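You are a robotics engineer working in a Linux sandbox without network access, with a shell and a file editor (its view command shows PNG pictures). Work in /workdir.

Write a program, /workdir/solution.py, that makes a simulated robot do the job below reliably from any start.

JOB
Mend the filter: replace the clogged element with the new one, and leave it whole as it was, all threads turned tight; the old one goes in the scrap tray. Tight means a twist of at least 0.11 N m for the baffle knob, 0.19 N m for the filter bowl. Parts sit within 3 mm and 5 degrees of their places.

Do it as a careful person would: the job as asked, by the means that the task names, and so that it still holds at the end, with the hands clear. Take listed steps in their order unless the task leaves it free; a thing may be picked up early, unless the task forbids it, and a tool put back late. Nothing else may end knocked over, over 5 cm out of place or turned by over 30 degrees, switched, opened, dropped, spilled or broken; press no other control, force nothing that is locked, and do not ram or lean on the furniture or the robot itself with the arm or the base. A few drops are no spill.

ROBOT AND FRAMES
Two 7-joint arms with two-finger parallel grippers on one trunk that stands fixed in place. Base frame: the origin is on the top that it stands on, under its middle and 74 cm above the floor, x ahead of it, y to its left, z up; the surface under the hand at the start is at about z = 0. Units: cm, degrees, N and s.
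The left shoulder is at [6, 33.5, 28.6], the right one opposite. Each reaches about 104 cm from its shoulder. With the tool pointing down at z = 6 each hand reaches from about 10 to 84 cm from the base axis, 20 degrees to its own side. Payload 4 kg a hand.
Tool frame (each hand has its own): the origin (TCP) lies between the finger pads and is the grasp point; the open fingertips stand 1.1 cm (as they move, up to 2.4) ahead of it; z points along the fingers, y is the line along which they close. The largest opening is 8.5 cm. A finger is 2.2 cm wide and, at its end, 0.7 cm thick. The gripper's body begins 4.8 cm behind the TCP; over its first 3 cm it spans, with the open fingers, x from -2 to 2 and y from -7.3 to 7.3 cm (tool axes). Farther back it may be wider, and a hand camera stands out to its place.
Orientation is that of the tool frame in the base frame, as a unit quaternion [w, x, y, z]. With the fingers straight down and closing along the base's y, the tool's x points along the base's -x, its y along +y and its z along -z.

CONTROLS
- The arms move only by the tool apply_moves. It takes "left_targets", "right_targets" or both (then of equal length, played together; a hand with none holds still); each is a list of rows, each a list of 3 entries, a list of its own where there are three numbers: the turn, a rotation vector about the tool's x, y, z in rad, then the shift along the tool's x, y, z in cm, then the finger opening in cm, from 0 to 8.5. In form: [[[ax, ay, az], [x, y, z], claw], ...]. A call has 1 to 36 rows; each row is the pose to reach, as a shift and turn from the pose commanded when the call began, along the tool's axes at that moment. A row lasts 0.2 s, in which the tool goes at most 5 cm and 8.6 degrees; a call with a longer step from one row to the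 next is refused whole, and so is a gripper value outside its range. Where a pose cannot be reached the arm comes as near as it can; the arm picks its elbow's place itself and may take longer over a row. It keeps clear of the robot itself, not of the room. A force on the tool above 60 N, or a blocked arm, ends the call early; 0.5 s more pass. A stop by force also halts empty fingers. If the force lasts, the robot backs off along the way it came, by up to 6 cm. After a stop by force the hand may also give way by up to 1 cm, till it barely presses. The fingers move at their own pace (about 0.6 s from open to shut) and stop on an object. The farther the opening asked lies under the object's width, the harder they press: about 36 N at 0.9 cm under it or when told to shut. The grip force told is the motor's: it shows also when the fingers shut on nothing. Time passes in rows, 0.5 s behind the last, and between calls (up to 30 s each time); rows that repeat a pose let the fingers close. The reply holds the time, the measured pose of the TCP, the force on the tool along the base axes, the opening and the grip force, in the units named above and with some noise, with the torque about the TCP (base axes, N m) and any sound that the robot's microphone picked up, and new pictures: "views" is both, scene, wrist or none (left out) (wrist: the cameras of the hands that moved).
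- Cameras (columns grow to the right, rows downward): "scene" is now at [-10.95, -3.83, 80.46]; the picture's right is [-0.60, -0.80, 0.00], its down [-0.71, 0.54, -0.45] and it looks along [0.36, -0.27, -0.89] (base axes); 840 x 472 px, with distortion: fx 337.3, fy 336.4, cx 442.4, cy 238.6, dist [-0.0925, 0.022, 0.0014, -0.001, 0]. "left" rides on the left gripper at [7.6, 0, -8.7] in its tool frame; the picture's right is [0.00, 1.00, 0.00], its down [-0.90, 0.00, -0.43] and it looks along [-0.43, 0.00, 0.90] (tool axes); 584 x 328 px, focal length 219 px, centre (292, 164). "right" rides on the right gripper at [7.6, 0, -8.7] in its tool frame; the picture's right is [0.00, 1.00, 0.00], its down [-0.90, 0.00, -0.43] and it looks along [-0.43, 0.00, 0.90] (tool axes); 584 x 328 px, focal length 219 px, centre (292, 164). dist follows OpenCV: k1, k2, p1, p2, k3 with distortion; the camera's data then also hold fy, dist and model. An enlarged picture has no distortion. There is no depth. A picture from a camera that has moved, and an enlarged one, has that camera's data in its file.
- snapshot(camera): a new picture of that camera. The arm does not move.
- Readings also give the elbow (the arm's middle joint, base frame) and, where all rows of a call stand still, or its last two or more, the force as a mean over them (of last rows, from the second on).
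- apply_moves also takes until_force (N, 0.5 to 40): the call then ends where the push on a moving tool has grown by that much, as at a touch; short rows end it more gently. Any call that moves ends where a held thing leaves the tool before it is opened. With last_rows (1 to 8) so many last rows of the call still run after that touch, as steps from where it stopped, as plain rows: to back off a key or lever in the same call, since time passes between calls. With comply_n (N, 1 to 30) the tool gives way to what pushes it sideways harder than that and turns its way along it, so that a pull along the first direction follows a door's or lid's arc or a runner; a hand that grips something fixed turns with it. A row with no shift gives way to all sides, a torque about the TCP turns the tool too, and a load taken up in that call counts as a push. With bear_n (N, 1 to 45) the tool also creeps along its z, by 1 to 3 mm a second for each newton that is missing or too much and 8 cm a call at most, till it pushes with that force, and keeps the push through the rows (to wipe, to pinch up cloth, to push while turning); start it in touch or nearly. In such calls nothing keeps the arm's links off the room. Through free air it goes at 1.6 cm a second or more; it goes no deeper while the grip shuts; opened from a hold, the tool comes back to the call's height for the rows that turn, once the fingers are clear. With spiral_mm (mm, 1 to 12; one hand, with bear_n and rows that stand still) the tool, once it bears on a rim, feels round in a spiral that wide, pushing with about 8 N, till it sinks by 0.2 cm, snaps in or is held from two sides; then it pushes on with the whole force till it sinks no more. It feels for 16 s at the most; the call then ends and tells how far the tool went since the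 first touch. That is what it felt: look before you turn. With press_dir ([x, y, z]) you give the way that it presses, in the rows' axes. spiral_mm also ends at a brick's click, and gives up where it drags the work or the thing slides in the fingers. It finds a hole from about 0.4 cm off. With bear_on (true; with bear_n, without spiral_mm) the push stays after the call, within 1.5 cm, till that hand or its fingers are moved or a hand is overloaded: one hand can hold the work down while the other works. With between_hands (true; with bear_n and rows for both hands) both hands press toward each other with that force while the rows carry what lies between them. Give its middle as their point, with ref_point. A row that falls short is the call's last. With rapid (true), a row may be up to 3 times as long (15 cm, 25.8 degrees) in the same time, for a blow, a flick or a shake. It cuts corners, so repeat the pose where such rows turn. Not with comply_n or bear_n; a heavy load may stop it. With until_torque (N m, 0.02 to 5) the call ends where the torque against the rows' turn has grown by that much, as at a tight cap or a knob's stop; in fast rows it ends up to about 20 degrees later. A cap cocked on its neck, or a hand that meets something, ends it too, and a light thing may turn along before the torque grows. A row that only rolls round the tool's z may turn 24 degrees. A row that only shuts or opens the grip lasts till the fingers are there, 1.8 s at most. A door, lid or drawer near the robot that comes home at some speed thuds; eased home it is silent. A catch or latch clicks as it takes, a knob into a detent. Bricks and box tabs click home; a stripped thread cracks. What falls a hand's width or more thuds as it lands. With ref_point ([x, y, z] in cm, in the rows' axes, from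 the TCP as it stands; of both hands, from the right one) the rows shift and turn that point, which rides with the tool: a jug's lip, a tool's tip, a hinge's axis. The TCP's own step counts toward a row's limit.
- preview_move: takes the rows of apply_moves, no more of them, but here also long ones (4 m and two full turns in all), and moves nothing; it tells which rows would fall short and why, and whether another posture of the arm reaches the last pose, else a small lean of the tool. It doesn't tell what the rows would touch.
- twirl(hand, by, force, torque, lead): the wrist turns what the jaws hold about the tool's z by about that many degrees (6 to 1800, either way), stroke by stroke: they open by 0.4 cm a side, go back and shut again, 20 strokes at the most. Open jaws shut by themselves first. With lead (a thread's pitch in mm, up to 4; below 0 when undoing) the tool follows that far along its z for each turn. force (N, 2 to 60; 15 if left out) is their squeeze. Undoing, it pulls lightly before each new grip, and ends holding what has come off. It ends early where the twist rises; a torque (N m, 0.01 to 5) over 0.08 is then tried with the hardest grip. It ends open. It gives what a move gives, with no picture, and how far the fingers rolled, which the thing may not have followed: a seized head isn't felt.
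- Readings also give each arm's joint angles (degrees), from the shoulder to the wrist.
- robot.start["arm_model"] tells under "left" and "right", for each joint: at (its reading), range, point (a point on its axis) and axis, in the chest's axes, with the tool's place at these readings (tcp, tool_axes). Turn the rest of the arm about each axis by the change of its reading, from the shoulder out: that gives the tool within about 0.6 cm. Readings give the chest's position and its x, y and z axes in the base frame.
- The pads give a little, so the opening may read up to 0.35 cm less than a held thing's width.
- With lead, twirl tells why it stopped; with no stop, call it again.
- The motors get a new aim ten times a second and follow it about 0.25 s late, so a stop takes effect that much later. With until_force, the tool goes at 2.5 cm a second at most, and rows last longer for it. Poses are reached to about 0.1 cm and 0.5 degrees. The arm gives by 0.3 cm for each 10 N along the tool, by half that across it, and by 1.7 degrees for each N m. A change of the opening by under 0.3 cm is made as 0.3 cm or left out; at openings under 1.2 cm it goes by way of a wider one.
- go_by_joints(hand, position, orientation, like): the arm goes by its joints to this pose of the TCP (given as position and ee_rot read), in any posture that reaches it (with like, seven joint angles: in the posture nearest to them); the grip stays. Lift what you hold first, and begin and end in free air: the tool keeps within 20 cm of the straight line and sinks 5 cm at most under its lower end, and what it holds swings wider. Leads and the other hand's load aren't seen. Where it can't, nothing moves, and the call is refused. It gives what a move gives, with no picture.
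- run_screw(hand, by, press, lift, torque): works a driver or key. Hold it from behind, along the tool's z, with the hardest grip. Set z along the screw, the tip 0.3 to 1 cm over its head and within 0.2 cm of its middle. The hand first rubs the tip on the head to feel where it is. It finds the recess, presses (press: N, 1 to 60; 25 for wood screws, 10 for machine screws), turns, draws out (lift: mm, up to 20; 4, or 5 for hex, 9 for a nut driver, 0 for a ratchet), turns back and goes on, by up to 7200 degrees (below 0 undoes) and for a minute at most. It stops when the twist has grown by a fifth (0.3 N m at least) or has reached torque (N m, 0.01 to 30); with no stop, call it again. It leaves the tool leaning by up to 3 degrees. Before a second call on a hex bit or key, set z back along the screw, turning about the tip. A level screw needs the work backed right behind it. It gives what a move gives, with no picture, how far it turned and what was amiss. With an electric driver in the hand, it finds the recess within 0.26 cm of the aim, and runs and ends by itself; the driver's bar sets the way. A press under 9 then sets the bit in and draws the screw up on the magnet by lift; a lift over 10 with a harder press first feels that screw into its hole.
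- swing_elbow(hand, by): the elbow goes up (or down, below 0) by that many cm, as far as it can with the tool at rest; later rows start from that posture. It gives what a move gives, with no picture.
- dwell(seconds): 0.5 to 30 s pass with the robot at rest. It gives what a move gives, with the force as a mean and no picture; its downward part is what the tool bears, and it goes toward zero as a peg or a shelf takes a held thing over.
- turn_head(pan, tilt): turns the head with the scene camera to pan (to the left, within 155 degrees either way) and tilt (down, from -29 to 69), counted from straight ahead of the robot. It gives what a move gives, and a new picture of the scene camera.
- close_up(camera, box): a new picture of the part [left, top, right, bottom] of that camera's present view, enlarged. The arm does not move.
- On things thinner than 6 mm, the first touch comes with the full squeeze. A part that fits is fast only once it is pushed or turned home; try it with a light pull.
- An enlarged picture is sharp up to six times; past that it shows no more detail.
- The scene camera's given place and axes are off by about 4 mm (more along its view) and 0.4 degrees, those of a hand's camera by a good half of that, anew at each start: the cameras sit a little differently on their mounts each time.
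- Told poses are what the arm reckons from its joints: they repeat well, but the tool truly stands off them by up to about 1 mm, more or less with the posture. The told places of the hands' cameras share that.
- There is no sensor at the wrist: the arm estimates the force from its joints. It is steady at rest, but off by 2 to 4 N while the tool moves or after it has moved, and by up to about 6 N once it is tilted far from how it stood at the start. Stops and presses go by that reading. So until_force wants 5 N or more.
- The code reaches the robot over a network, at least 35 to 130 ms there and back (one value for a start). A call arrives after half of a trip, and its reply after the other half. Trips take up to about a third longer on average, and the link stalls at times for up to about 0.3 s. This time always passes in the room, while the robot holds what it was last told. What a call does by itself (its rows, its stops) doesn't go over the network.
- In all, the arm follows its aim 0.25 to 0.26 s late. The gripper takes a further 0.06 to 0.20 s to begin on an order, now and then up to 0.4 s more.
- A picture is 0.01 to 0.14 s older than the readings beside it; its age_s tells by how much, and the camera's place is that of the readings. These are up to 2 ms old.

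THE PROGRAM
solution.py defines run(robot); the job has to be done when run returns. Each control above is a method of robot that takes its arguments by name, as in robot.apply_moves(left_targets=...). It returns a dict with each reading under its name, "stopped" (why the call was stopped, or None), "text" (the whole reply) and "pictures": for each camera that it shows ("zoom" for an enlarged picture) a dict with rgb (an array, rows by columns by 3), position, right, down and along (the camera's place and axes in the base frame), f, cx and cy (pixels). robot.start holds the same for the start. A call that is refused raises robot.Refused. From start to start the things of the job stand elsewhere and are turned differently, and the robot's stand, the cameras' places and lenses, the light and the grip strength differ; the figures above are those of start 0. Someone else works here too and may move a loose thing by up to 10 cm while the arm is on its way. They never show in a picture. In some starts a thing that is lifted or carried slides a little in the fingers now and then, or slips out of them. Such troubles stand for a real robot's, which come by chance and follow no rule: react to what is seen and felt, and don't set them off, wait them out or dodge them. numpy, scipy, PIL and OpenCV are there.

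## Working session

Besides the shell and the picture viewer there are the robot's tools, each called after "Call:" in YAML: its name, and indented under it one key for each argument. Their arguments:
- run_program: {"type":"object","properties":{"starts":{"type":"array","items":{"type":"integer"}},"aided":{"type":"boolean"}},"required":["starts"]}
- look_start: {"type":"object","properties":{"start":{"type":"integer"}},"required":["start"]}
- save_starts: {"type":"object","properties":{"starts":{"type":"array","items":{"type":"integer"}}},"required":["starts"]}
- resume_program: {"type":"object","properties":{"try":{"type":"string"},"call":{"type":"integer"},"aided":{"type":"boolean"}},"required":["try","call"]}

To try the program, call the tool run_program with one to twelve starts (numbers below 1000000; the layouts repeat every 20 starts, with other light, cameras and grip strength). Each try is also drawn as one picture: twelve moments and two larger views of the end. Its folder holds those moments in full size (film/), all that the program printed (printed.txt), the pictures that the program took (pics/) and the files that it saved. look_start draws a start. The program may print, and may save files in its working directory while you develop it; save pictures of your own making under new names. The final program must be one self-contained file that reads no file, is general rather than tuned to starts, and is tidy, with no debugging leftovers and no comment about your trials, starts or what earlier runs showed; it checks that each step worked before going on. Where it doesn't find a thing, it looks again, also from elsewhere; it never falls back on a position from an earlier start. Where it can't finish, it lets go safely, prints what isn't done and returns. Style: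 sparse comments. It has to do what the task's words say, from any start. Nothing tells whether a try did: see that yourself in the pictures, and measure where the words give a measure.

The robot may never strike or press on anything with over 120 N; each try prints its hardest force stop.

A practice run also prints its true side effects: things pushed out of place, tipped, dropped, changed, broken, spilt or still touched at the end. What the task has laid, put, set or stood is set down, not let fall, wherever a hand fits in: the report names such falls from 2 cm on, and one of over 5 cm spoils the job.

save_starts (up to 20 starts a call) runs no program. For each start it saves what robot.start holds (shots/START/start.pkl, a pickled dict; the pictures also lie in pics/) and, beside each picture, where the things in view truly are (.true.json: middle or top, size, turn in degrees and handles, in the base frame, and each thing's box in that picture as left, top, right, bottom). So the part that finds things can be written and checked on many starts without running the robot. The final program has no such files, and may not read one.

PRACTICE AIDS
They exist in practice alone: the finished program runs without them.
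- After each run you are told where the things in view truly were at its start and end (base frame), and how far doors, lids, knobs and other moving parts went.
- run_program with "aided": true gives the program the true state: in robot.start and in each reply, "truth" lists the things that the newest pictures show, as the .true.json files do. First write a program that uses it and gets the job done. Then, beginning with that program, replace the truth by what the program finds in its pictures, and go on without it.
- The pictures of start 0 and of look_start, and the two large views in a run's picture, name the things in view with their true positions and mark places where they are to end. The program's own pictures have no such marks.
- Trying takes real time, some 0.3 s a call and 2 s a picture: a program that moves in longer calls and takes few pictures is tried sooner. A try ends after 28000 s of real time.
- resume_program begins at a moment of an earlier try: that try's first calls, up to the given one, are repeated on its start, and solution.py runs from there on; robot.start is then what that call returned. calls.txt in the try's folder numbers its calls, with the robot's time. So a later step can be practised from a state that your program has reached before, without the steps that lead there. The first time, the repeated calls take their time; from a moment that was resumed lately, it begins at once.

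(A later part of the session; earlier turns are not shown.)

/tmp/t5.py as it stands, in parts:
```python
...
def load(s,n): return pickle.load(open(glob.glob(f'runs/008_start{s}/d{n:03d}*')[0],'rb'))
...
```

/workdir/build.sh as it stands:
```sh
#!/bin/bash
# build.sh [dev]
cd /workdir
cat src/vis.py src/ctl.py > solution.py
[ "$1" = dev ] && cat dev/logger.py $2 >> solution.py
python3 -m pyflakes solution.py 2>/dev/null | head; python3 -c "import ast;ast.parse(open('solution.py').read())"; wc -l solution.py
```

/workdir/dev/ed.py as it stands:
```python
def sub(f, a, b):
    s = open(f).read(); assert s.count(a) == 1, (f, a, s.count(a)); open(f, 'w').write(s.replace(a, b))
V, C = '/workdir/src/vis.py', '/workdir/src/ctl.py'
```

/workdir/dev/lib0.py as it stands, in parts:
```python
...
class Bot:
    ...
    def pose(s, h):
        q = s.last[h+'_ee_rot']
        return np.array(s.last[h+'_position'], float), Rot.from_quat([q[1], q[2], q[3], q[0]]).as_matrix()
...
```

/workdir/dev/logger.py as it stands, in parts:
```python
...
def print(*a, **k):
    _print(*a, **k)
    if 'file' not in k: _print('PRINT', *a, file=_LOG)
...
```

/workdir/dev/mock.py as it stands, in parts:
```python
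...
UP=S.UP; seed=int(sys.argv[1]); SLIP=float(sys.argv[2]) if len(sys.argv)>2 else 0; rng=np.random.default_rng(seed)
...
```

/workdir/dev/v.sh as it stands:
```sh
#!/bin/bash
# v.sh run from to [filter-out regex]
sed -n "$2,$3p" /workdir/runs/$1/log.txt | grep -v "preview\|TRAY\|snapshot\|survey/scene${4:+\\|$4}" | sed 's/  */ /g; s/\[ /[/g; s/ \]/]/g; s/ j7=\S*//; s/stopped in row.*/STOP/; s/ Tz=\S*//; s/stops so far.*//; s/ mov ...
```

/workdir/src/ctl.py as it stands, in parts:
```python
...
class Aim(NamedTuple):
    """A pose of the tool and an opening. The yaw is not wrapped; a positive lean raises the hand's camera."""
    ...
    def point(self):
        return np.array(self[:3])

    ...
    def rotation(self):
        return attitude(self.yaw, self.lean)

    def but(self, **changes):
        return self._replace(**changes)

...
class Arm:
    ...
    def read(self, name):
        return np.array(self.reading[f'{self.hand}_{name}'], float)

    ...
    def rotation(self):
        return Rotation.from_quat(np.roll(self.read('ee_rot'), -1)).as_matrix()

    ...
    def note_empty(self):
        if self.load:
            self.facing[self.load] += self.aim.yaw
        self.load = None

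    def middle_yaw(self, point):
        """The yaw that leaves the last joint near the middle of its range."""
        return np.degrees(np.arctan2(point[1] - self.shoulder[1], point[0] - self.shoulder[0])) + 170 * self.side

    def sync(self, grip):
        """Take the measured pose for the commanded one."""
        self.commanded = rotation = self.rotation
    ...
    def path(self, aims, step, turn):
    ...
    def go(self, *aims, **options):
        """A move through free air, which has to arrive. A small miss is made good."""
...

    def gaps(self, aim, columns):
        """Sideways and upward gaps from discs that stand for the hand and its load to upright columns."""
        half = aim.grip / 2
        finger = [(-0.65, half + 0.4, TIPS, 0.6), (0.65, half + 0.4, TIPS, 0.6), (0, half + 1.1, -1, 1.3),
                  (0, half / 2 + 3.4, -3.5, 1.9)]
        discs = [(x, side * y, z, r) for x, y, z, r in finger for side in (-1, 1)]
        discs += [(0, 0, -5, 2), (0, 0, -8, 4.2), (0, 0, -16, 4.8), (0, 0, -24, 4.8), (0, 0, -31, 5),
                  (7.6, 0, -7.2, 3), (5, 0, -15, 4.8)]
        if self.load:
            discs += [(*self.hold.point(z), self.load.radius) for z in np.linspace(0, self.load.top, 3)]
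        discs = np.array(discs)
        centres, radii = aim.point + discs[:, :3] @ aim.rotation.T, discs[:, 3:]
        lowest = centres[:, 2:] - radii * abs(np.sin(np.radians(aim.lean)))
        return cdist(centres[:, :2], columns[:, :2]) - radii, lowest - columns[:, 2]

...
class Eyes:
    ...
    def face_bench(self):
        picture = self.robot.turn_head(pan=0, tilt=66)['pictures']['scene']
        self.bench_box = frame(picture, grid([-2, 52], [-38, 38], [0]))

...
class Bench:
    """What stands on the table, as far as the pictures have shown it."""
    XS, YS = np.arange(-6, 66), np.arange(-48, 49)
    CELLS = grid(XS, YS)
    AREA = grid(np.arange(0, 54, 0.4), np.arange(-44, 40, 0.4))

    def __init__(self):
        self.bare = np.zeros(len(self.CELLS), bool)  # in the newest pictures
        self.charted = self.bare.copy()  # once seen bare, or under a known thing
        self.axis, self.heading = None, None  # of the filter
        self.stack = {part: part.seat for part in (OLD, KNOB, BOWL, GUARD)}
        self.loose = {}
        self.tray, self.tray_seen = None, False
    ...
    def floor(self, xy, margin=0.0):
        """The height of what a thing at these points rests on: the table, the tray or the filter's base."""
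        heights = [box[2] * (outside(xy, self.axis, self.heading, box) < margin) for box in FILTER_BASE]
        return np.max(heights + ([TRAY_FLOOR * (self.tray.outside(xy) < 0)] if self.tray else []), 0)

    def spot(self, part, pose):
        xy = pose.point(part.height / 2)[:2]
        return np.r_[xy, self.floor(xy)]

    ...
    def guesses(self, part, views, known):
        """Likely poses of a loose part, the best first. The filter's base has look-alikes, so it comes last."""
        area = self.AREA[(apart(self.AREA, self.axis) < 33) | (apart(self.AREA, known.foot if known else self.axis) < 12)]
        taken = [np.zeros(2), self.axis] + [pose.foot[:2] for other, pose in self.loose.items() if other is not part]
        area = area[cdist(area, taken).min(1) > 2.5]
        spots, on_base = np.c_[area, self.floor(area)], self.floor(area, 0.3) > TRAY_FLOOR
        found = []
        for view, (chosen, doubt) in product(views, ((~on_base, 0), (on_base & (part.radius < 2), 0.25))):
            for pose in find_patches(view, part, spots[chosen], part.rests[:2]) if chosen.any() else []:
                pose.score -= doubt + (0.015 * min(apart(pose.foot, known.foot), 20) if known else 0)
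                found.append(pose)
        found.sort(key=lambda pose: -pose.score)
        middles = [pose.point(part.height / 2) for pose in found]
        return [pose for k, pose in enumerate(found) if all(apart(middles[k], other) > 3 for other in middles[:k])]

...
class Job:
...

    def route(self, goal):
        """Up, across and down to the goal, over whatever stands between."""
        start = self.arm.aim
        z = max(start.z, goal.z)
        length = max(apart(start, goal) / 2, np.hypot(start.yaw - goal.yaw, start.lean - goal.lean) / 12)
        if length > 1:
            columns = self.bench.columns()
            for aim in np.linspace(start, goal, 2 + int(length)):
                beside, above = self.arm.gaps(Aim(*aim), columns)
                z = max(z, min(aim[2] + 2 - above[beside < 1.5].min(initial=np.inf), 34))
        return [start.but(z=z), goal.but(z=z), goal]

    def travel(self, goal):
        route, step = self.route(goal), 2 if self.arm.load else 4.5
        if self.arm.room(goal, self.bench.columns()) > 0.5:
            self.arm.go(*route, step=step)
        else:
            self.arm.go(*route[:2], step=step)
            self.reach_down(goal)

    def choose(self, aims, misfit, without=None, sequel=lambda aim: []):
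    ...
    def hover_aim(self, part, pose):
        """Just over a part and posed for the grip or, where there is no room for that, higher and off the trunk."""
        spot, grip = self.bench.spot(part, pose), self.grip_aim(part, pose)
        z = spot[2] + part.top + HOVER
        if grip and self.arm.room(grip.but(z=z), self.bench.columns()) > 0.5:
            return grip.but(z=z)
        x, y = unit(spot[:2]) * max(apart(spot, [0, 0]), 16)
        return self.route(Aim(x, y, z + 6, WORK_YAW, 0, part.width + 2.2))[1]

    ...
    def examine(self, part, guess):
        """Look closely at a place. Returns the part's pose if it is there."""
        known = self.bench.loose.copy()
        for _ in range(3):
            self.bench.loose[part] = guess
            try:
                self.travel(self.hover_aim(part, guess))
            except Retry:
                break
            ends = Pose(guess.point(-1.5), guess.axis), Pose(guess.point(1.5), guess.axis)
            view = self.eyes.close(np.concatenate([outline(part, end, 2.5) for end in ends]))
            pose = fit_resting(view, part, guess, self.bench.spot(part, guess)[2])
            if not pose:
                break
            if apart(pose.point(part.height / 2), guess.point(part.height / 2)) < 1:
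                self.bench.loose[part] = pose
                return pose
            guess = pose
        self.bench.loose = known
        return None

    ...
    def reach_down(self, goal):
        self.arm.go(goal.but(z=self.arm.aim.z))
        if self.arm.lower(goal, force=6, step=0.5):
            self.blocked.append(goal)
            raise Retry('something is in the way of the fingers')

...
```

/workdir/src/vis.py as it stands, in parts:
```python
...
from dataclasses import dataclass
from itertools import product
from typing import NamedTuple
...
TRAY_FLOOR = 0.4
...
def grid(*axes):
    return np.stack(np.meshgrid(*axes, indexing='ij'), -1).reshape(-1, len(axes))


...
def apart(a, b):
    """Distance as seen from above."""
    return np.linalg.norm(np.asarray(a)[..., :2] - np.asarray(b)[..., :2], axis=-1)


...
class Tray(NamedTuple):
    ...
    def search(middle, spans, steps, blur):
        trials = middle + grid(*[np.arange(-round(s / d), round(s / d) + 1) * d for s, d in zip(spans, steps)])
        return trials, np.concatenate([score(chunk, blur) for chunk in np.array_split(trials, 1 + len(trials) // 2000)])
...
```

View /workdir/runs/020_start359/film.png

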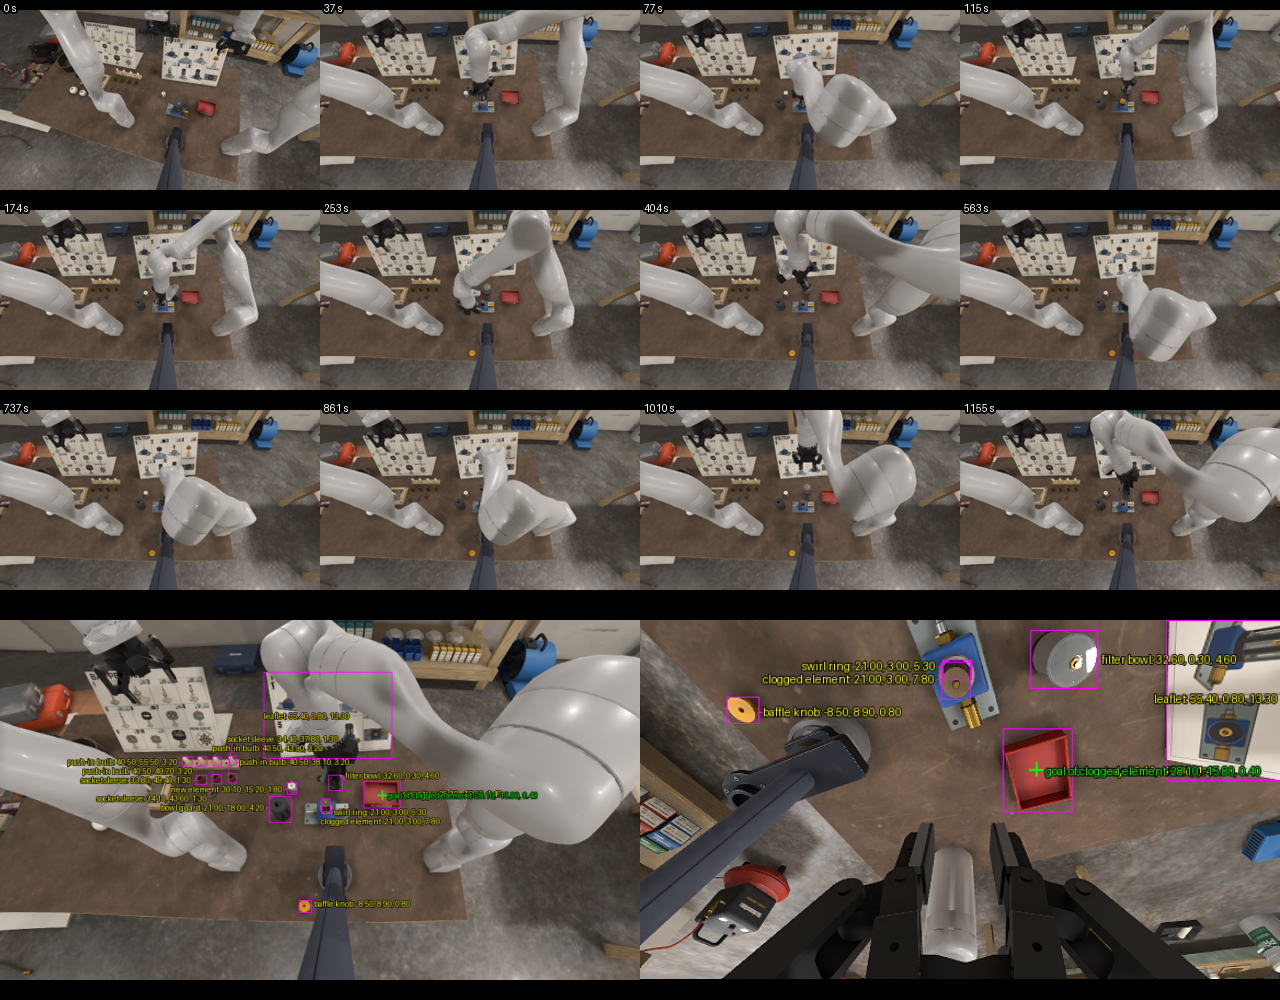

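```bash
cd /workdir && W=190 dev/v.sh 020_start359 112 256
```

```text
103 t=186.6 _h/take_off/unscrew p=[20.97 2.96 12.92] yaw=58 F=[-4.1 -1.1 2.7] w=2.52 g=35.7 
104 t=187.3 take_off/unscrew/follows_pull p=[20.97 2.96 12.93] yaw=58 F=[-4.2 1.8 -6.6] w=2.52 g=35.9 
105 t=188.5 take_off/unscrew/regrip p=[21.08 2.95 12.91] yaw=58 F=[-2.3 0.5 0.4] w=3.84 g=0.1 
106 t=193.6 take_off/unscrew/regrip p=[21.01 2.93 12.9] yaw=98 F=[0.5 -0.1 2.1] w=3.84 g=0.1 
107 t=194.7 take_off/unscrew/regrip p=[21.03 2.92 12.91] yaw=98 F=[0.8 0. 2.7] w=2.6 g=35.5 
108 t=199.6 _h/take_off/unscrew p=[20.97 2.92 13.] yaw=58 F=[-2.5 1. 3.5] w=2.6 g=35.5 
109 t=200.3 take_off/unscrew/follows_pull p=[20.97 2.92 13.01] yaw=58 F=[-2.3 3.8 -5.8] w=2.6 g=35.5 
110 t=201.5 take_off/unscrew/regrip p=[21.07 2.94 13.] yaw=58 F=[0.3 1.5 1.5] w=3.76 g=0.0 
111 t=206.6 take_off/unscrew/regrip p=[20.99 2.99 13.] yaw=98 F=[0.2 1.4 -0.5] w=3.76 g=0.1 
112 t=207.6 take_off/unscrew/regrip p=[21.03 2.97 13.] yaw=98 F=[0.2 0.8 -0.1] w=2.6 g=37.8 
113 t=212.6 _h/take_off/unscrew p=[21.01 2.96 13.07] yaw=58 F=[-1.1 1.2 2.9] w=2.6 g=37.5 
114 t=213.4 take_off/unscrew/follows_pull p=[21.04 2.96 13.39] yaw=58 F=[0.2 1. 0.1] w=2.6 g=37.8 
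115 t=215.2 _h/take_off/unscrew p=[21.07 2.95 14.25] yaw=58 F=[1.1 -0.1 0.6] w=2.6 g=37.8  
116 t=216.2 _h/take_off p=[21.03 2.92 16.01] yaw=58 F=[0.5 -0.8 -0.1] w=2.6 g=37.8 
117 close_up _h/take_off/inspect_load/close 
 FIT knob foot=[21.01 2.93 13.12] tilt=0.1 score=0.78 fill=0.91 err=[0.01 0.03 0.01] ttilt=0 tyaw=-7.0
121 t=220.4 park/set_down/travel p=[15.77 9.94 16.] yaw=-37 F=[0.5 -1.2 -0.9] w=1.55 g=0.1 STOP
PRINT The knob: it slipped out of the fingers.
122 t=221.6 _h/recover/let_go p=[15.8 9.92 16.01] yaw=-37 F=[0.2 -1.3 -0.8] w=3.76 g=0.0 
123 t=222.4 _h/recover p=[15.8 9.92 16.01] yaw=-37 F=[0.2 -1.3 -0.8] w=3.76 g=0.1 
124 t=226.4 recover/height_on_filter/travel p=[20.97 3. 15.58] yaw=-150 F=[1.1 0.8 1.5] w=4.77 g=0.1 
125 close_up _h/recover/height_on_filter/close 
 FIT knob foot=[21.07 2.88 9.94] tilt=0.0 score=0.25 fill=0.02 err=[29.57 -6.02 9.93] ttilt=180 tyaw=-78.0
129 t=229.0 pick_up/locate/travel p=[15.8 9.92 15.96] yaw=165 F=[1.9 0. 3.] w=4.77 g=0.0 
 GUESS knob [([20.5, -1.9], 108, 0.24), ([21.2, -5.2], 0, 0.11)] [-8.5, 8.9, 0.8]
 GUESS knob [([20.5, -1.9], 108, 0.24), ([21.2, -5.2], 0, 0.11)] [-8.5, 8.9, 0.8]
133 t=233.6 locate/examine/travel p=[21.19 -1.63 9.75] yaw=-90 F=[-0.7 1.8 1.5] w=4.77 g=0.1 
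134 close_up pick_up/locate/examine/close 
 CHOSE (array([20.34, -0.62, 5.53]), 108, 39, 0.39)
136 t=239.6 locate/examine/travel p=[20.9 -0.15 16.55] yaw=-150 F=[1.3 0.1 0.7] w=4.77 g=0.1 
137 close_up pick_up/locate/examine/close 
 FIT knob foot=[22.24 -1.41 6.33] tilt=108.0 score=0.45 fill=0.59 err=[30. -10.16 5.29] ttilt=180 tyaw=-78.0
 FIT knob foot=[22.27 -1.42 6.33] tilt=108.0 score=0.47 fill=0.68 err=[30.02 -10.32 5.29] ttilt=180 tyaw=-78.0
 FIT knob foot=[21.33 -1.22 6.33] tilt=108.0 score=0.57 fill=0.77 err=[30.58 -10.13 5.29] ttilt=180 tyaw=-78.0
 FIT knob foot=[21.32 -1.24 6.33] tilt=108.0 score=0.57 fill=0.78 err=[30.57 -10.14 5.29] ttilt=180 tyaw=-78.0
 FIT knob foot=[21.32 -1.24 6.33] tilt=108.0 score=0.57 fill=0.78 err=[30.58 -10.14 5.29] ttilt=180 tyaw=-78.0
 FIT knob foot=[21.02 -2.5 6.33] tilt=108.0 score=0.48 fill=0.66 err=[30.25 -11.2 5.29] ttilt=180 tyaw=-78.0
 FIT knob foot=[22.24 -1.41 6.33] tilt=108.0 score=0.45 fill=0.60 err=[30.01 -10.16 5.29] ttilt=180 tyaw=-78.0
 FIT knob foot=[22.28 -1.41 6.33] tilt=108.0 score=0.47 fill=0.68 err=[30.03 -10.31 5.29] ttilt=180 tyaw=-78.0
 FIT knob foot=[21.18 -1.75 6.33] tilt=108.0 score=0.50 fill=0.78 err=[30.43 -10.78 5.29] ttilt=180 tyaw=-78.0
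 CHOSE (array([21.32, -1.24, 6.33]), 108, 0, 0.57)
139 t=245.7 locate/examine/travel p=[22.04 -1.28 9.78] yaw=-90 F=[-1.4 -1.1 1.8] w=4.77 g=0.1 
140 close_up pick_up/locate/examine/close 
 CHOSE None
142 t=253.5 locate/examine/travel p=[15.78 9.88 5.95] yaw=165 F=[1.4 0.5 1.] w=4.77 g=0.1 
143 close_up pick_up/locate/examine/close 
 CHOSE None
144 t=255.4 pick_up/locate/travel p=[15.79 9.88 22.02] yaw=165 F=[-0.1 0.1 -1.3] w=4.77 g=0.0 
 GUESS knob [([20.4, -1.6], 108, 0.27)] [-8.5, 8.9, 0.8]
 GUESS knob [([20.4, -1.6], 108, 0.27)] [-8.5, 8.9, 0.8]
148 t=260.1 locate/examine/travel p=[21.18 -1.66 9.76] yaw=-90 F=[-0.2 -0.4 2.4] w=4.77 g=0.1 
149 close_up pick_up/locate/examine/close 
 CHOSE (array([20.25, -0.55, 5.53]), 108, 39, 0.41)
151 t=265.2 locate/examine/travel p=[20.84 -0.06 10.58] yaw=-120 F=[1.7 0.6 0.1] w=4.77 g=0.2 
152 close_up pick_up/locate/examine/close 
 FIT knob foot=[22.19 -0.96 6.33] tilt=108.0 score=0.47 fill=0.54 err=[30.55 -9.13 5.29] ttilt=180 tyaw=-78.0
 FIT knob foot=[21.02 -1.6 6.33] tilt=108.0 score=0.54 fill=0.74 err=[30.28 -10.52 5.29] ttilt=180 tyaw=-78.0
 FIT knob foot=[20.99 -0.14 6.33] tilt=108.0 score=0.54 fill=0.76 err=[30.24 -8.99 5.29] ttilt=180 tyaw=-78.0
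 FIT knob foot=[21.14 -1.59 6.33] tilt=108.0 score=0.56 fill=0.79 err=[30.39 -10.43 5.29] ttilt=180 tyaw=-78.0
 FIT knob foot=[21.22 -1.87 6.33] tilt=108.0 score=0.46 fill=0.71 err=[30.43 -10.53 5.29] ttilt=180 tyaw=-78.0
 FIT knob foot=[22.68 -0.89 6.33] tilt=108.0 score=0.51 fill=0.45 err=[31.18 -9.04 5.29] ttilt=180 tyaw=-78.0
 FIT knob foot=[23.03 -0.94 6.33] tilt=108.0 score=0.48 fill=0.43 err=[31.41 -9.1 5.29] ttilt=180 tyaw=-78.0
 CHOSE (array([20.99, -0.14, 6.33]), 108, 4, 0.54)
155 t=271.0 pick_up/shove/travel p=[25.47 0.12 13.64] yaw=-150 F=[1.9 -0.3 0.7] w=0.0 g=33.3 
156 t=271.8 pick_up/shove/reach_down p=[25.46 0.12 13.68] yaw=-150 F=[2. -0.1 0.7] w=0.0 g=33.2 
157 t=275.0 pick_up/shove/reach_down/lower p=[25.39 0.16 7.3] yaw=-150 F=[0. 0.5 -1.] w=0.0 g=32.8  
158 t=276.8 _h/pick_up/shove p=[23.49 -0.14 7.5] yaw=-150 F=[-0.3 -1.1 3.1] w=0.0 g=32.5  STOP
159 t=277.6 _h/pick_up/shove p=[25.41 0.28 7.08] yaw=-150 F=[0.5 -0.8 -0.2] w=0.0 g=32.6 
PRINT The knob: the fingers had no room round it.
160 t=279.0 _h/recover/let_go p=[25.56 0.38 6.96] yaw=-150 F=[3.5 -0.3 0.9] w=3.8 g=0.0 
161 t=279.8 _h/recover p=[25.48 0.33 7.26] yaw=-150 F=[2.3 -0.8 -0.8] w=3.8 g=0.0 
162 t=281.4 recover/height_on_filter/travel p=[20.91 3.14 15.34] yaw=-150 F=[1.6 -1.2 0.5] w=4.81 g=0.1 
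163 t=282.2 recover/height_on_filter/travel p=[21.06 2.99 15.59] yaw=-150 F=[1. -0.1 -0.7] w=4.81 g=0.1 
164 close_up _h/recover/height_on_filter/close 
 FIT knob foot=[21.04 2.93 10.] tilt=0.0 score=0.25 fill=0.02 err=[29.54 -5.97 9.99] ttilt=180 tyaw=-78.0
167 t=285.4 pick_up/locate/travel p=[21.06 3.02 30.] yaw=120 F=[0.5 0.6 0.7] w=4.81 g=0.0 
 GUESS knob [([20.8, -2.4], 108, 0.31)] [-8.5, 8.9, 0.8]
171 t=291.6 locate/examine/travel p=[21.65 -2.46 9.8] yaw=-90 F=[0.1 1.6 1.4] w=4.81 g=0.1 
172 close_up pick_up/locate/examine/close 
 FIT knob foot=[22.63 -1.27 5.53] tilt=108.0 score=0.46 fill=0.31 err=[31.03 -9.42 4.49] ttilt=180 tyaw=-78.0
 FIT knob foot=[22.42 -1.28 5.53] tilt=108.0 score=0.47 fill=0.43 err=[30.72 -9.45 4.49] ttilt=180 tyaw=-78.0
 CHOSE (array([20.24, -1.61, 5.53]), 108, 6, 0.39)
174 t=296.5 locate/examine/travel p=[21.06 -1.49 9.8] yaw=-90 F=[-0.3 -0.2 -0.1] w=4.81 g=0.2 
175 close_up pick_up/locate/examine/close 
 FIT knob foot=[21.7 0.34 5.53] tilt=108.0 score=0.45 fill=0.00 err=[30.67 -7.98 4.49] ttilt=180 tyaw=-78.0
 FIT knob foot=[21.7 0.35 5.53] tilt=108.0 score=0.45 fill=0.00 err=[30.67 -7.96 4.49] ttilt=180 tyaw=-78.0
 CHOSE (array([20.15, -0.53, 5.53]), 108, 34, 0.39)
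177 t=301.7 locate/examine/travel p=[20.9 -0.09 10.59] yaw=-120 F=[-0.1 0.9 1.2] w=4.81 g=0.0 
178 close_up pick_up/locate/examine/close 
 FIT knob foot=[22.25 -0.95 6.33] tilt=108.0 score=0.46 fill=0.56 err=[30.58 -9.12 5.29] ttilt=180 tyaw=-78.0
 FIT knob foot=[21.05 -0.59 6.33] tilt=108.0 score=0.48 fill=0.85 err=[30.3 -9.56 5.29] ttilt=180 tyaw=-78.0
 FIT knob foot=[21. -0.06 6.33] tilt=108.0 score=0.55 fill=0.68 err=[30.25 -8.92 5.29] ttilt=180 tyaw=-78.0
 FIT knob foot=[21. -0.07 6.33] tilt=108.0 score=0.55 fill=0.68 err=[30.25 -8.92 5.29] ttilt=180 tyaw=-78.0
 FIT knob foot=[21.23 -1.84 6.33] tilt=108.0 score=0.45 fill=0.72 err=[30.44 -10.51 5.29] ttilt=180 tyaw=-78.0
 FIT knob foot=[22.7 -0.86 6.33] tilt=108.0 score=0.50 fill=0.44 err=[31.2 -9.01 5.29] ttilt=180 tyaw=-78.0
 FIT knob foot=[22.71 -0.94 6.33] tilt=108.0 score=0.46 fill=0.54 err=[31. -9.12 5.29] ttilt=180 tyaw=-78.0
 CHOSE (array([21.05, -0.59, 6.33]), 108, -5, 0.48)
179 t=308.1 pick_up/locate/travel p=[21.11 3.05 29.96] yaw=-60 F=[2.3 -0.3 2.1] w=4.81 g=0.0 
 GUESS knob [([21.5, -1.9], 108, 0.35)] [-8.5, 8.9, 0.8]
183 t=311.3 locate/examine/travel p=[20.86 -1.58 9.75] yaw=-90 F=[0.6 1.1 -0.7] w=4.81 g=0.1 
184 close_up pick_up/locate/examine/close 
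 CHOSE (array([20.37, -0.71, 5.53]), 108, 38, 0.42)
186 t=315.9 locate/examine/travel p=[21.03 -0.24 9.81] yaw=-90 F=[-1.3 -0.6 0.2] w=4.81 g=0.0 
187 close_up pick_up/locate/examine/close 
 CHOSE None
188 t=323.1 pick_up/locate/travel p=[30.13 0.12 31.98] yaw=-180 F=[-0.4 -0.9 0.7] w=4.81 g=0.0 
 GUESS knob [([21.2, -2.4], 108, 0.32)] [-8.5, 8.9, 0.8]
192 t=327.4 locate/examine/travel p=[22.05 -2.4 9.79] yaw=-105 F=[0.4 0.1 -0.5] w=4.81 g=0.1 
193 close_up pick_up/locate/examine/close 
 FIT knob foot=[20.76 -1.56 5.53] tilt=108.0 score=0.56 fill=0.93 err=[30.01 -10.47 4.49] ttilt=180 tyaw=-78.0
 FIT knob foot=[20.71 -1.55 5.53] tilt=108.0 score=0.47 fill=0.87 err=[29.95 -10.57 4.49] ttilt=180 tyaw=-78.0
 FIT knob foot=[20.76 -1.56 5.53] tilt=108.0 score=0.56 fill=0.93 err=[30.01 -10.47 4.49] ttilt=180 tyaw=-78.0
 FIT knob foot=[19.46 -2.01 5.53] tilt=108.0 score=0.50 fill=0.12 err=[28.7 -10.74 4.49] ttilt=180 tyaw=-78.0
 FIT knob foot=[22.42 -1.28 5.53] tilt=108.0 score=0.59 fill=0.52 err=[30.89 -9.43 4.49] ttilt=180 tyaw=-78.0
 FIT knob foot=[22.32 -1.35 5.53] tilt=108.0 score=0.47 fill=0.52 err=[30.68 -9.51 4.49] ttilt=180 tyaw=-78.0
 FIT knob foot=[20.71 -1.55 5.53] tilt=108.0 score=0.47 fill=0.87 err=[29.95 -10.57 4.49] ttilt=180 tyaw=-78.0
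 CHOSE (array([20.76, -1.56, 5.53]), 108, -1, 0.56)
196 t=334.0 pick_up/shove/travel p=[25.33 -1.66 12.89] yaw=-180 F=[1.1 1.4 0.] w=0.0 g=33.3 
197 t=334.8 pick_up/shove/reach_down p=[25.3 -1.65 12.91] yaw=-180 F=[1.1 1.3 0.2] w=0.0 g=33.7 
198 t=337.9 pick_up/shove/reach_down/lower p=[25.29 -1.6 6.49] yaw=-180 F=[2. 0.2 3.] w=0.0 g=33.5  
199 t=340.1 _h/pick_up/shove p=[22.36 -1.74 6.66] yaw=180 F=[1.4 -2.7 3.3] w=0.0 g=33.7  STOP
200 t=340.9 _h/pick_up/shove p=[25.24 -1.43 6.35] yaw=-180 F=[0.5 0. 0.7] w=0.0 g=33.8 
PRINT The knob: the fingers had no room round it.
201 t=342.3 _h/recover/let_go p=[25.23 -1.46 6.22] yaw=-180 F=[1.3 0.1 0.3] w=3.8 g=0.2 
202 t=343.1 _h/recover p=[25.11 -1.49 7.35] yaw=-180 F=[1.9 -0.4 0.] w=3.8 g=0.0 
203 t=345.1 recover/height_on_filter/travel p=[20.88 3.24 15.37] yaw=-149 F=[1.4 -0.7 0.6] w=4.81 g=0.1 
204 t=345.8 recover/height_on_filter/travel p=[21.02 2.99 15.62] yaw=-150 F=[1.3 -0.6 0.5] w=4.81 g=0.0 
```

```bash
cd /workdir && cat > dev/slips.py <<'E'
import re,glob,sys,numpy as np
for f in sorted(glob.glob('runs/0*/log.txt')):
    if int(f[5:8])<int(sys.argv[1]): continue
    L=open(f).read().split('\n')
    for i,l in enumerate(L):
        if l.startswith('PRINT') and 'slipped' in l:
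            name=l.split(':')[0][10:]
            prev=next(x for x in L[i::-1] if ' p=[' in x)
            p=np.array(re.search(r' p=\[(.*?)\]',prev)[1].split(),float); who=prev.split()[2]
            forced=any(x.startswith('DROP') for x in L[max(0,i-4):i])
            g=next((x for x in L[i:i+60] if x.strip().startswith('GUESS '+name)),None)
            m=g and re.search(r'\[([-\d., ]+)\]\s*$',g); t=m and np.array(m[1].split(','),float)
            print(f[5:17],'F' if forced else 'n',name[:5].ljust(5),who[-24:].ljust(24),p.round(0),None if t is None else (t.tolist(),round(float(np.hypot(*(t-p)[:2])))))
E
python3 dev/slips.py 12
```

```text
012_start203 n bowl  _h/take_off              [21. -7. 19.] None
013_start210 F guard _h/action                [20. 13. 13.] ([18.6, 10.8, 2.8], 3)
013_start210 F bowl  _h/action                [34. -6. 13.] ([28.0, -1.6, 2.4], 8)
013_start210 F knob  _h/action                [33. -4. 10.] ([38.9, -1.9, 0.8], 7)
013_start210 F clogg _h/action                [36. 19. 11.] ([44.3, 31.4, 1.4], 15)
013_start214 F guard _h/action                [21.  3. 13.] ([23.1, 5.8, 4.2], 3)
013_start215 F guard _h/action                [11. 16. 13.] ([14.2, 15.1, 4.2], 3)
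013_start215 F bowl  _h/action                [12. 15. 13.] ([11.4, 11.4, 2.4], 3)
013_start215 F knob  _h/action                [11. 16. 10.] ([17.1, 16.4, 0.8], 6)
013_start215 F new e _h/action                [32.  6. 11.] ([32.4, 7.7, 1.8], 2)
013_start218 F guard _h/action                [15. 13. 13.] ([14.3, 11.5, 2.8], 2)
013_start218 F bowl  _h/action                [15. 14. 13.] ([12.8, 12.3, 2.4], 3)
013_start218 F clogg _h/action                [13. 14. 11.] ([13.6, 13.8, 1.4], 1)
013_start218 n clogg _h/pick_up               [ 23. -26.   5.] ([13.6, 13.8, 1.4], 41)
014_start205 F guard _h/action                [18.  6. 10.] ([16.0, 7.5, 2.8], 2)
014_start205 F bowl  _h/action                [20.  5.  9.] ([20.8, 5.2, 2.4], 0)
014_start205 F clogg _h/action                [25. 14.  7.] ([24.7, 2.5, 1.4], 12)
014_start205 F new e _h/action                [37. -6.  8.] ([37.1, -6.6, 1.4], 1)
014_start230 F guard _h/action                [20. 13. 10.] ([18.9, 12.5, 2.8], 1)
014_start230 F bowl  _h/action                [16. 11. 10.] ([28.3, 16.4, 2.4], 14)
014_start234 F guard _h/action                [20.  4. 10.] ([18.0, 4.2, 2.8], 2)
014_start234 F bowl  _h/action                [22.  3.  9.] ([22.5, 3.0, 2.4], 1)
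014_start234 F clogg _h/action                [30.  6.  7.] ([23.7, 1.4, 1.4], 8)
014_start234 F new e _h/action                [32. -0.  8.] ([32.1, 0.4, 1.4], 1)
014_start238 F guard _h/action                [15. 13. 10.] ([13.9, 12.6, 2.8], 1)
014_start238 F bowl  _h/action                [17. 12.  9.] ([17.3, 11.0, 2.4], 1)
014_start238 F knob  _h/action                [16. 11. 10.] ([25.0, 8.0, 1.4], 10)
014_start238 F clogg _h/action                [ 27. -10.   8.] ([26.2, -9.1, 1.4], 1)
014_start238 F new e _h/action                [ 32. -11.   8.] ([31.9, -11.3, 1.4], 0)
018_start302 n guard mount/put_on/travel      [29. -2. 22.] ([33.0, -5.6, 4.2], 5)
018_start304 n knob  mount/put_on/travel      [33. 21. 16.] ([29.1, 27.7, 0.8], 8)
018_start308 n knob  park/set_down/travel     [39. 10. 15.] ([37.7, 8.4, 0.8], 2)
019_start313 F bowl  set_down/travel/_m       [12. 15.  9.] ([9.3, 9.5, 2.4], 6)
019_start313 F new e put_on/travel/_m         [31.  6. 17.] ([31.3, 6.1, 1.8], 0)
019_start321 F knob  set_down/travel/_m       [22. 19.  6.] ([22.7, 17.9, 0.8], 1)
019_start321 F clogg set_down/travel/_m       [ 23. -15.   8.] ([21.4, -19.2, 1.8], 4)
019_start323 F bowl  take_off/_m              [21. -7. 18.] None
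019_start323 F knob  ee_wrist/take_posture/_m [32. -9. 22.] ([33.5, -4.1, 0.8], 5)
019_start325 F knob  set_down/travel/_m       [18.  9. 16.] ([20.3, 8.7, 0.8], 3)
019_start325 n knob  set_down/travel/_m       [19.  4. 14.] ([9.4, -7.4, 1.5], 15)
019_start325 F clogg scrap/travel/_m          [ 30. -25.  15.] ([92.6, -75.5, -72.2], 81)
019_start325 n knob  put_on/travel/_m         [24. -3. 16.] ([18.0, 4.5, 0.8], 10)
019_start325 n knob  set_down/travel/_m       [37.  6.  6.] ([36.9, 0.0, 4.5], 6)
019_start326 F knob  put_on/travel/_m         [ 31. -17.  16.] ([32.1, -18.0, 0.8], 2)
019_start326 F bowl  put_on/travel/_m         [24.  8. 20.] ([23.7, 8.5, 4.6], 1)
019_start327 F bowl  set_down/travel/_m       [19.  7. 19.] ([18.9, 7.1, 4.6], 1)
019_start327 F knob  put_on/travel/_m         [26. -2. 16.] ([18.4, 6.4, 0.8], 11)
019_start336 F new e put_on/travel/_m         [28.  0. 17.] ([28.1, 0.7, 6.4], 0)
019_start337 F knob  set_down/travel/_m       [28. -7. 16.] ([25.2, -16.8, 0.8], 10)
019_start339 F guard set_down/travel/_m       [19.  6. 22.] ([6.5, 4.4, 2.8], 12)
019_start340 F clogg scrap/travel/_m          [22. -3. 17.] ([26.0, -2.0, 7.8], 5)
020_start345 n guard mount/put_on/travel      [26.  8. 18.] ([25.0, 13.9, 2.8], 6)
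020_start359 n knob  park/set_down/travel     [16. 10. 16.] ([-8.5, 8.9, 0.8], 24)
```

```bash
cd /workdir && ls runs/020_start359/*.pkl | head -40 | tr '\n' ' '; cat dev/pk.py; grep -n "close_up.*survey/scene\|snapshot" runs/020_start359/log.txt | sed -n 8,16p | cut -c1-150
```

```text
runs/020_start359/d005.pkl runs/020_start359/d007.pkl runs/020_start359/d009.pkl runs/020_start359/d011.pkl runs/020_start359/d012.pkl runs/020_start359/d013.pkl runs/020_start359/d022.pkl runs/020_start359/d023.pkl runs/020_start359/d024.pkl runs/020_start359/d027.pkl runs/020_start359/d035.pkl runs/020_start359/d058.pkl runs/020_start359/d059.pkl runs/020_start359/d060.pkl runs/020_start359/d067.pkl runs/020_start359/d074.pkl runs/020_start359/d117.pkl runs/020_start359/d118.pkl runs/020_start359/d119.pkl runs/020_start359/d125.pkl runs/020_start359/d130.pkl runs/020_start359/d131.pkl runs/020_start359/d134.pkl runs/020_start359/d137.pkl runs/020_start359/d140.pkl runs/020_start359/d143.pkl runs/020_start359/d145.pkl runs/020_start359/d146.pkl runs/020_start359/d149.pkl runs/020_start359/d152.pkl runs/020_start359/d164.pkl runs/020_start359/d168.pkl runs/020_start359/d169.pkl runs/020_start359/d172.pkl runs/020_start359/d175.pkl runs/020_start359/d178.pkl runs/020_start359/d180.pkl runs/020_start359/d181.pkl runs/020_start359/d184.pkl runs/020_start359/d187.pkl import sys,pickle,numpy as np
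from PIL import Image, ImageDraw
def sheet(out,cols,w,items):
    h=int(w*0.565); rows=(len(items)+cols-1)//cols
    W=Image.new('RGB',(cols*w,rows*h))
    for i,(name,rgb) in enumerate(items):
        im=Image.fromarray(rgb); k=min(w/im.width,h/im.height); im=im.resize((int(im.width*k),int(im.height*k)),Image.LANCZOS)
        ImageDraw.Draw(im).text((2,2),name,fill=(255,255,0))
        W.paste(im,((i%cols)*w,(i//cols)*h))
    W.save(out)
if __name__=='__main__':
    sheet(sys.argv[1],int(sys.argv[2]),int(sys.argv[3]),[(f[-40:],pickle.load(open(f,'rb'))['pic']['rgb']) for f in sys.argv[4:]])
128:118 snapshot _h/park/survey/wide {'camera': 'right'}
129:119 close_up _h/park/survey/scene {'camera': 'scene', 'box': [278, 157, 606, 347]}
139:130 snapshot pick_up/locate/survey/wide {'camera': 'right'}
140:131 close_up pick_up/locate/survey/scene {'camera': 'scene', 'box': [278, 157, 606, 347]}
166:145 snapshot pick_up/locate/survey/wide {'camera': 'right'}
167:146 close_up pick_up/locate/survey/scene {'camera': 'scene', 'box': [278, 157, 606, 347]}
197:168 snapshot pick_up/locate/survey/wide {'camera': 'right'}
198:169 close_up pick_up/locate/survey/scene {'camera': 'scene', 'box': [278, 157, 606, 347]}
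222:180 snapshot pick_up/locate/survey/wide {'camera': 'right'}
```

```bash
cd /workdir && cp src/ctl.py dev/ctl_v5.py && cp src/vis.py dev/vis_v5.py && python3 - <<'E'
import pickle
for n in (119,131):
    d=pickle.load(open(f'runs/020_start359/d{n}.pkl','rb')); p=d['pic']; print(p['rgb'].shape,p['f'],p['position'],p['along'])
E
python3 dev/pk.py /tmp/a.png 2 640 runs/020_start359/d130.pkl runs/020_start359/d131.pkl runs/020_start359/d168.pkl runs/020_start359/d152.pkl
```

```text
(475, 840, 3) 796.9 [-10.01   0.    80.16] [ 0.4058  0.     -0.914 ]
(475, 840, 3) 796.9 [-10.01   0.    80.16] [ 0.4058  0.     -0.914 ]
```

View /tmp/a.png

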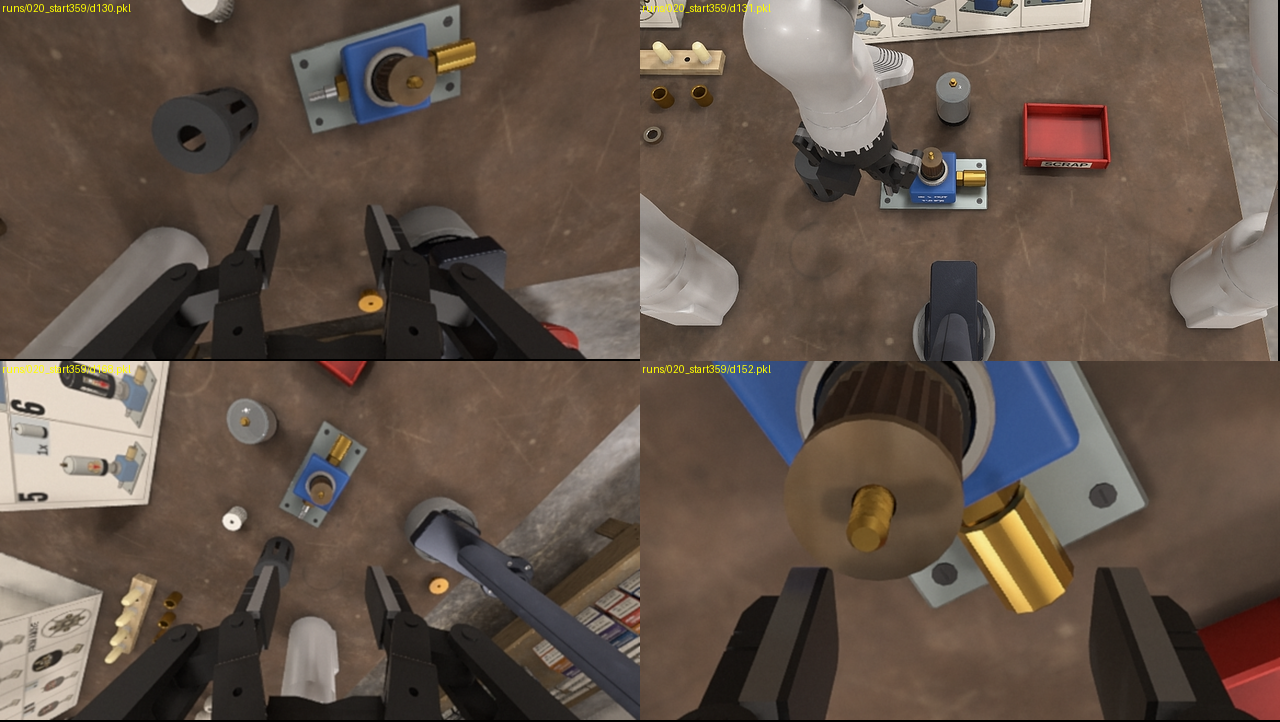

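```bash
cd /workdir && python3 - <<'E'
import sys; sys.path.insert(0,'dev')
from ed import *
sub(V,"from itertools import product","from itertools import groupby, product")
sub(C,'''    def gaps(self, aim, columns):
        """Sideways and upward gaps from discs that stand for the hand and its load to upright columns."""
''','''    def gaps(self, aim, columns):
        """For discs that stand for the hand and its load: their sideways gaps to upright columns, and their heights."""
''')
sub(C,'''        if self.load:
            discs += [(*self.hold.point(z), self.load.radius) for z in np.linspace(0, self.load.top, 3)]
        discs = np.array(discs)
        centres, radii = aim.point + discs[:, :3] @ aim.rotation.T, discs[:, 3:]
        lowest = centres[:, 2:] - radii * abs(np.sin(np.radians(aim.lean)))
        return cdist(centres[:, :2], columns[:, :2]) - radii, lowest - columns[:, 2]

    def room(self, aim, columns):
        return np.maximum(*self.gaps(aim, columns)).min()
''','''        normals = [UP] * len(discs)
        if self.load:
            discs += [(*self.hold.point(z), self.load.radius) for z in np.linspace(0, self.load.top, 3)]
            normals += [self.hold.axis] * 3
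        discs, slopes = np.array(discs), apart(normals @ aim.rotation.T, [0, 0])[:, None]
        centres, radii = aim.point + discs[:, :3] @ aim.rotation.T, discs[:, 3:]
        return cdist(centres[:, :2], columns[:, :2]) - radii, centres[:, 2:] - radii * slopes

    def room(self, aim, columns):
        beside, heights = self.gaps(aim, columns)
        return np.maximum(beside, heights - columns[:, 2]).min()
''')
sub(C,'''    def route(self, goal):
        """Up, across and down to the goal, over whatever stands between."""
        start = self.arm.aim
        z = max(start.z, goal.z)
        length = max(apart(start, goal) / 2, np.hypot(start.yaw - goal.yaw, start.lean - goal.lean) / 12)
        if length > 1:
            columns = self.bench.columns()
            for aim in np.linspace(start, goal, 2 + int(length)):
                beside, above = self.arm.gaps(Aim(*aim), columns)
                z = max(z, min(aim[2] + 2 - above[beside < 1.5].min(initial=np.inf), 34))
        return [start.but(z=z), goal.but(z=z), goal]

    def travel(self, goal):
        route, step = self.route(goal), 2 if self.arm.load else 4.5
        if self.arm.room(goal, self.bench.columns()) > 0.5:
            self.arm.go(*route, step=step)
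        else:
            self.arm.go(*route[:2], step=step)
            self.reach_down(goal)
''','''    def route(self, goal, low=False):
        """Up, across and down to the goal, over whatever stands between. A low route rises only where it has to."""
        start, columns = self.arm.aim, self.bench.columns()
        length = max(apart(start, goal) / 2, np.hypot(start.yaw - goal.yaw, start.lean - goal.lean) / 12)
        aims = [Aim(*aim) for aim in np.linspace(start, goal, 2 + int(length))]

        def least(aim):
            beside, heights = self.arm.gaps(aim, columns)
            return min(aim.z + 2 + ((beside < 1.5 + low / 2) * columns[:, 2] - heights).max(), 34)
        needed = np.array([least(aim) if length > 1 else 0 for aim in aims])
        needed = np.maximum(needed[:-1], needed[1:]).clip(min(start.z, goal.z))
        if low:
            levels = np.minimum(np.maximum.accumulate(needed), np.maximum.accumulate(needed[::-1])[::-1]).round(1)
        else:
            levels = np.full(len(needed), max(start.z, goal.z, *needed))
        route = []
        for z, legs in groupby(range(len(levels)), levels.item):
            legs = list(legs)
            route += [aims[legs[0]].but(z=z), aims[legs[-1] + 1].but(z=z)]
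        return route + [goal]

    def travel(self, goal):
        """Go to the goal. A load is carried low and slowly."""
        route, step = (self.route(goal, low=True), 2) if self.arm.load else (self.route(goal), 4.5)
        if self.arm.room(goal, self.bench.columns()) > 0.5:
            self.arm.go(*route, step=step)
        else:
            self.arm.go(*route[:-1], step=step)
            self.reach_down(goal)
''')
sub(C,"WORK_YAW, 0, part.width + 2.2))[1]","WORK_YAW, 0, part.width + 2.2))[-2]")
# whole table
sub(C,"grid([-2, 52], [-38, 38], [0])","grid([-12, 52], [-36, 36], [0])")
sub(C,"XS, YS = np.arange(-6, 66)","XS, YS = np.arange(-12, 66)")
sub(C,"AREA = grid(np.arange(0, 54, 0.4)","AREA = grid(np.arange(-12, 54, 0.4)")
sub(C,'''        spots, on_base = np.c_[area, self.floor(area)], self.floor(area, 0.3) > TRAY_FLOOR
        found = []
        for view, (chosen, doubt) in product(views, ((~on_base, 0), (on_base & (part.radius < 2), 0.25))):
''','''        area = area[self.bears(part, area)]
        spots, on_base = np.c_[area, self.floor(area)], self.floor(area, 0.3) > TRAY_FLOOR
        found = []
        for view, (chosen, doubt) in product(views, ((~on_base, 0), (on_base, 0.25))):
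''')
sub(C,'''    def spot(self, part, pose):
''','''    def bears(self, part, xy):
        """Whether the part can rest at these points. Only an element finds room on the filter's head."""
        return (self.floor(xy, part.radius - 0.5) < 1) | part.reversible

    def spot(self, part, pose):
''')
sub(C,'''            if not pose:
                break
            if apart(pose.point''','''            if not pose or not self.bench.bears(part, pose.point(part.height / 2)[:2]):
                break
            if apart(pose.point''')
E
./build.sh && for s in 0; do python3 dev/mock.py $s; done; for s in 1 3; do python3 dev/mock.py $s 0.01 | tail -2; done
```

```text
1339 solution.py
The filter is mended.
531.3561018423467 293 {'clogg': ([31.0, -19.0, 0.4], None), 'knob': ([21.0, -2.0, 9.6], 1), 'bowl': ([21.0, -2.0, 4.6], 1), 'guard': ([21.0, -2.0, 4.6], 1), 'new e': ([21.0, -2.0, 6.0], None)}
The filter is mended.
632.1407172269743 382 {'clogg': ([31.0, -19.0, 0.4], None), 'knob': ([21.0, -2.0, 9.6], 1), 'bowl': ([21.0, -2.0, 4.6], 1), 'guard': ([21.0, -2.0, 4.6], 1), 'new e': ([21.0, -2.0, 6.0], None)}
The filter is mended.
624.9407172269721 382 {'clogg': ([31.0, -19.0, 0.4], None), 'knob': ([21.0, -2.0, 9.6], 1), 'bowl': ([21.0, -2.0, 4.6], 1), 'guard': ([21.0, -2.0, 4.6], 1), 'new e': ([21.0, -2.0, 6.0], None)}
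```

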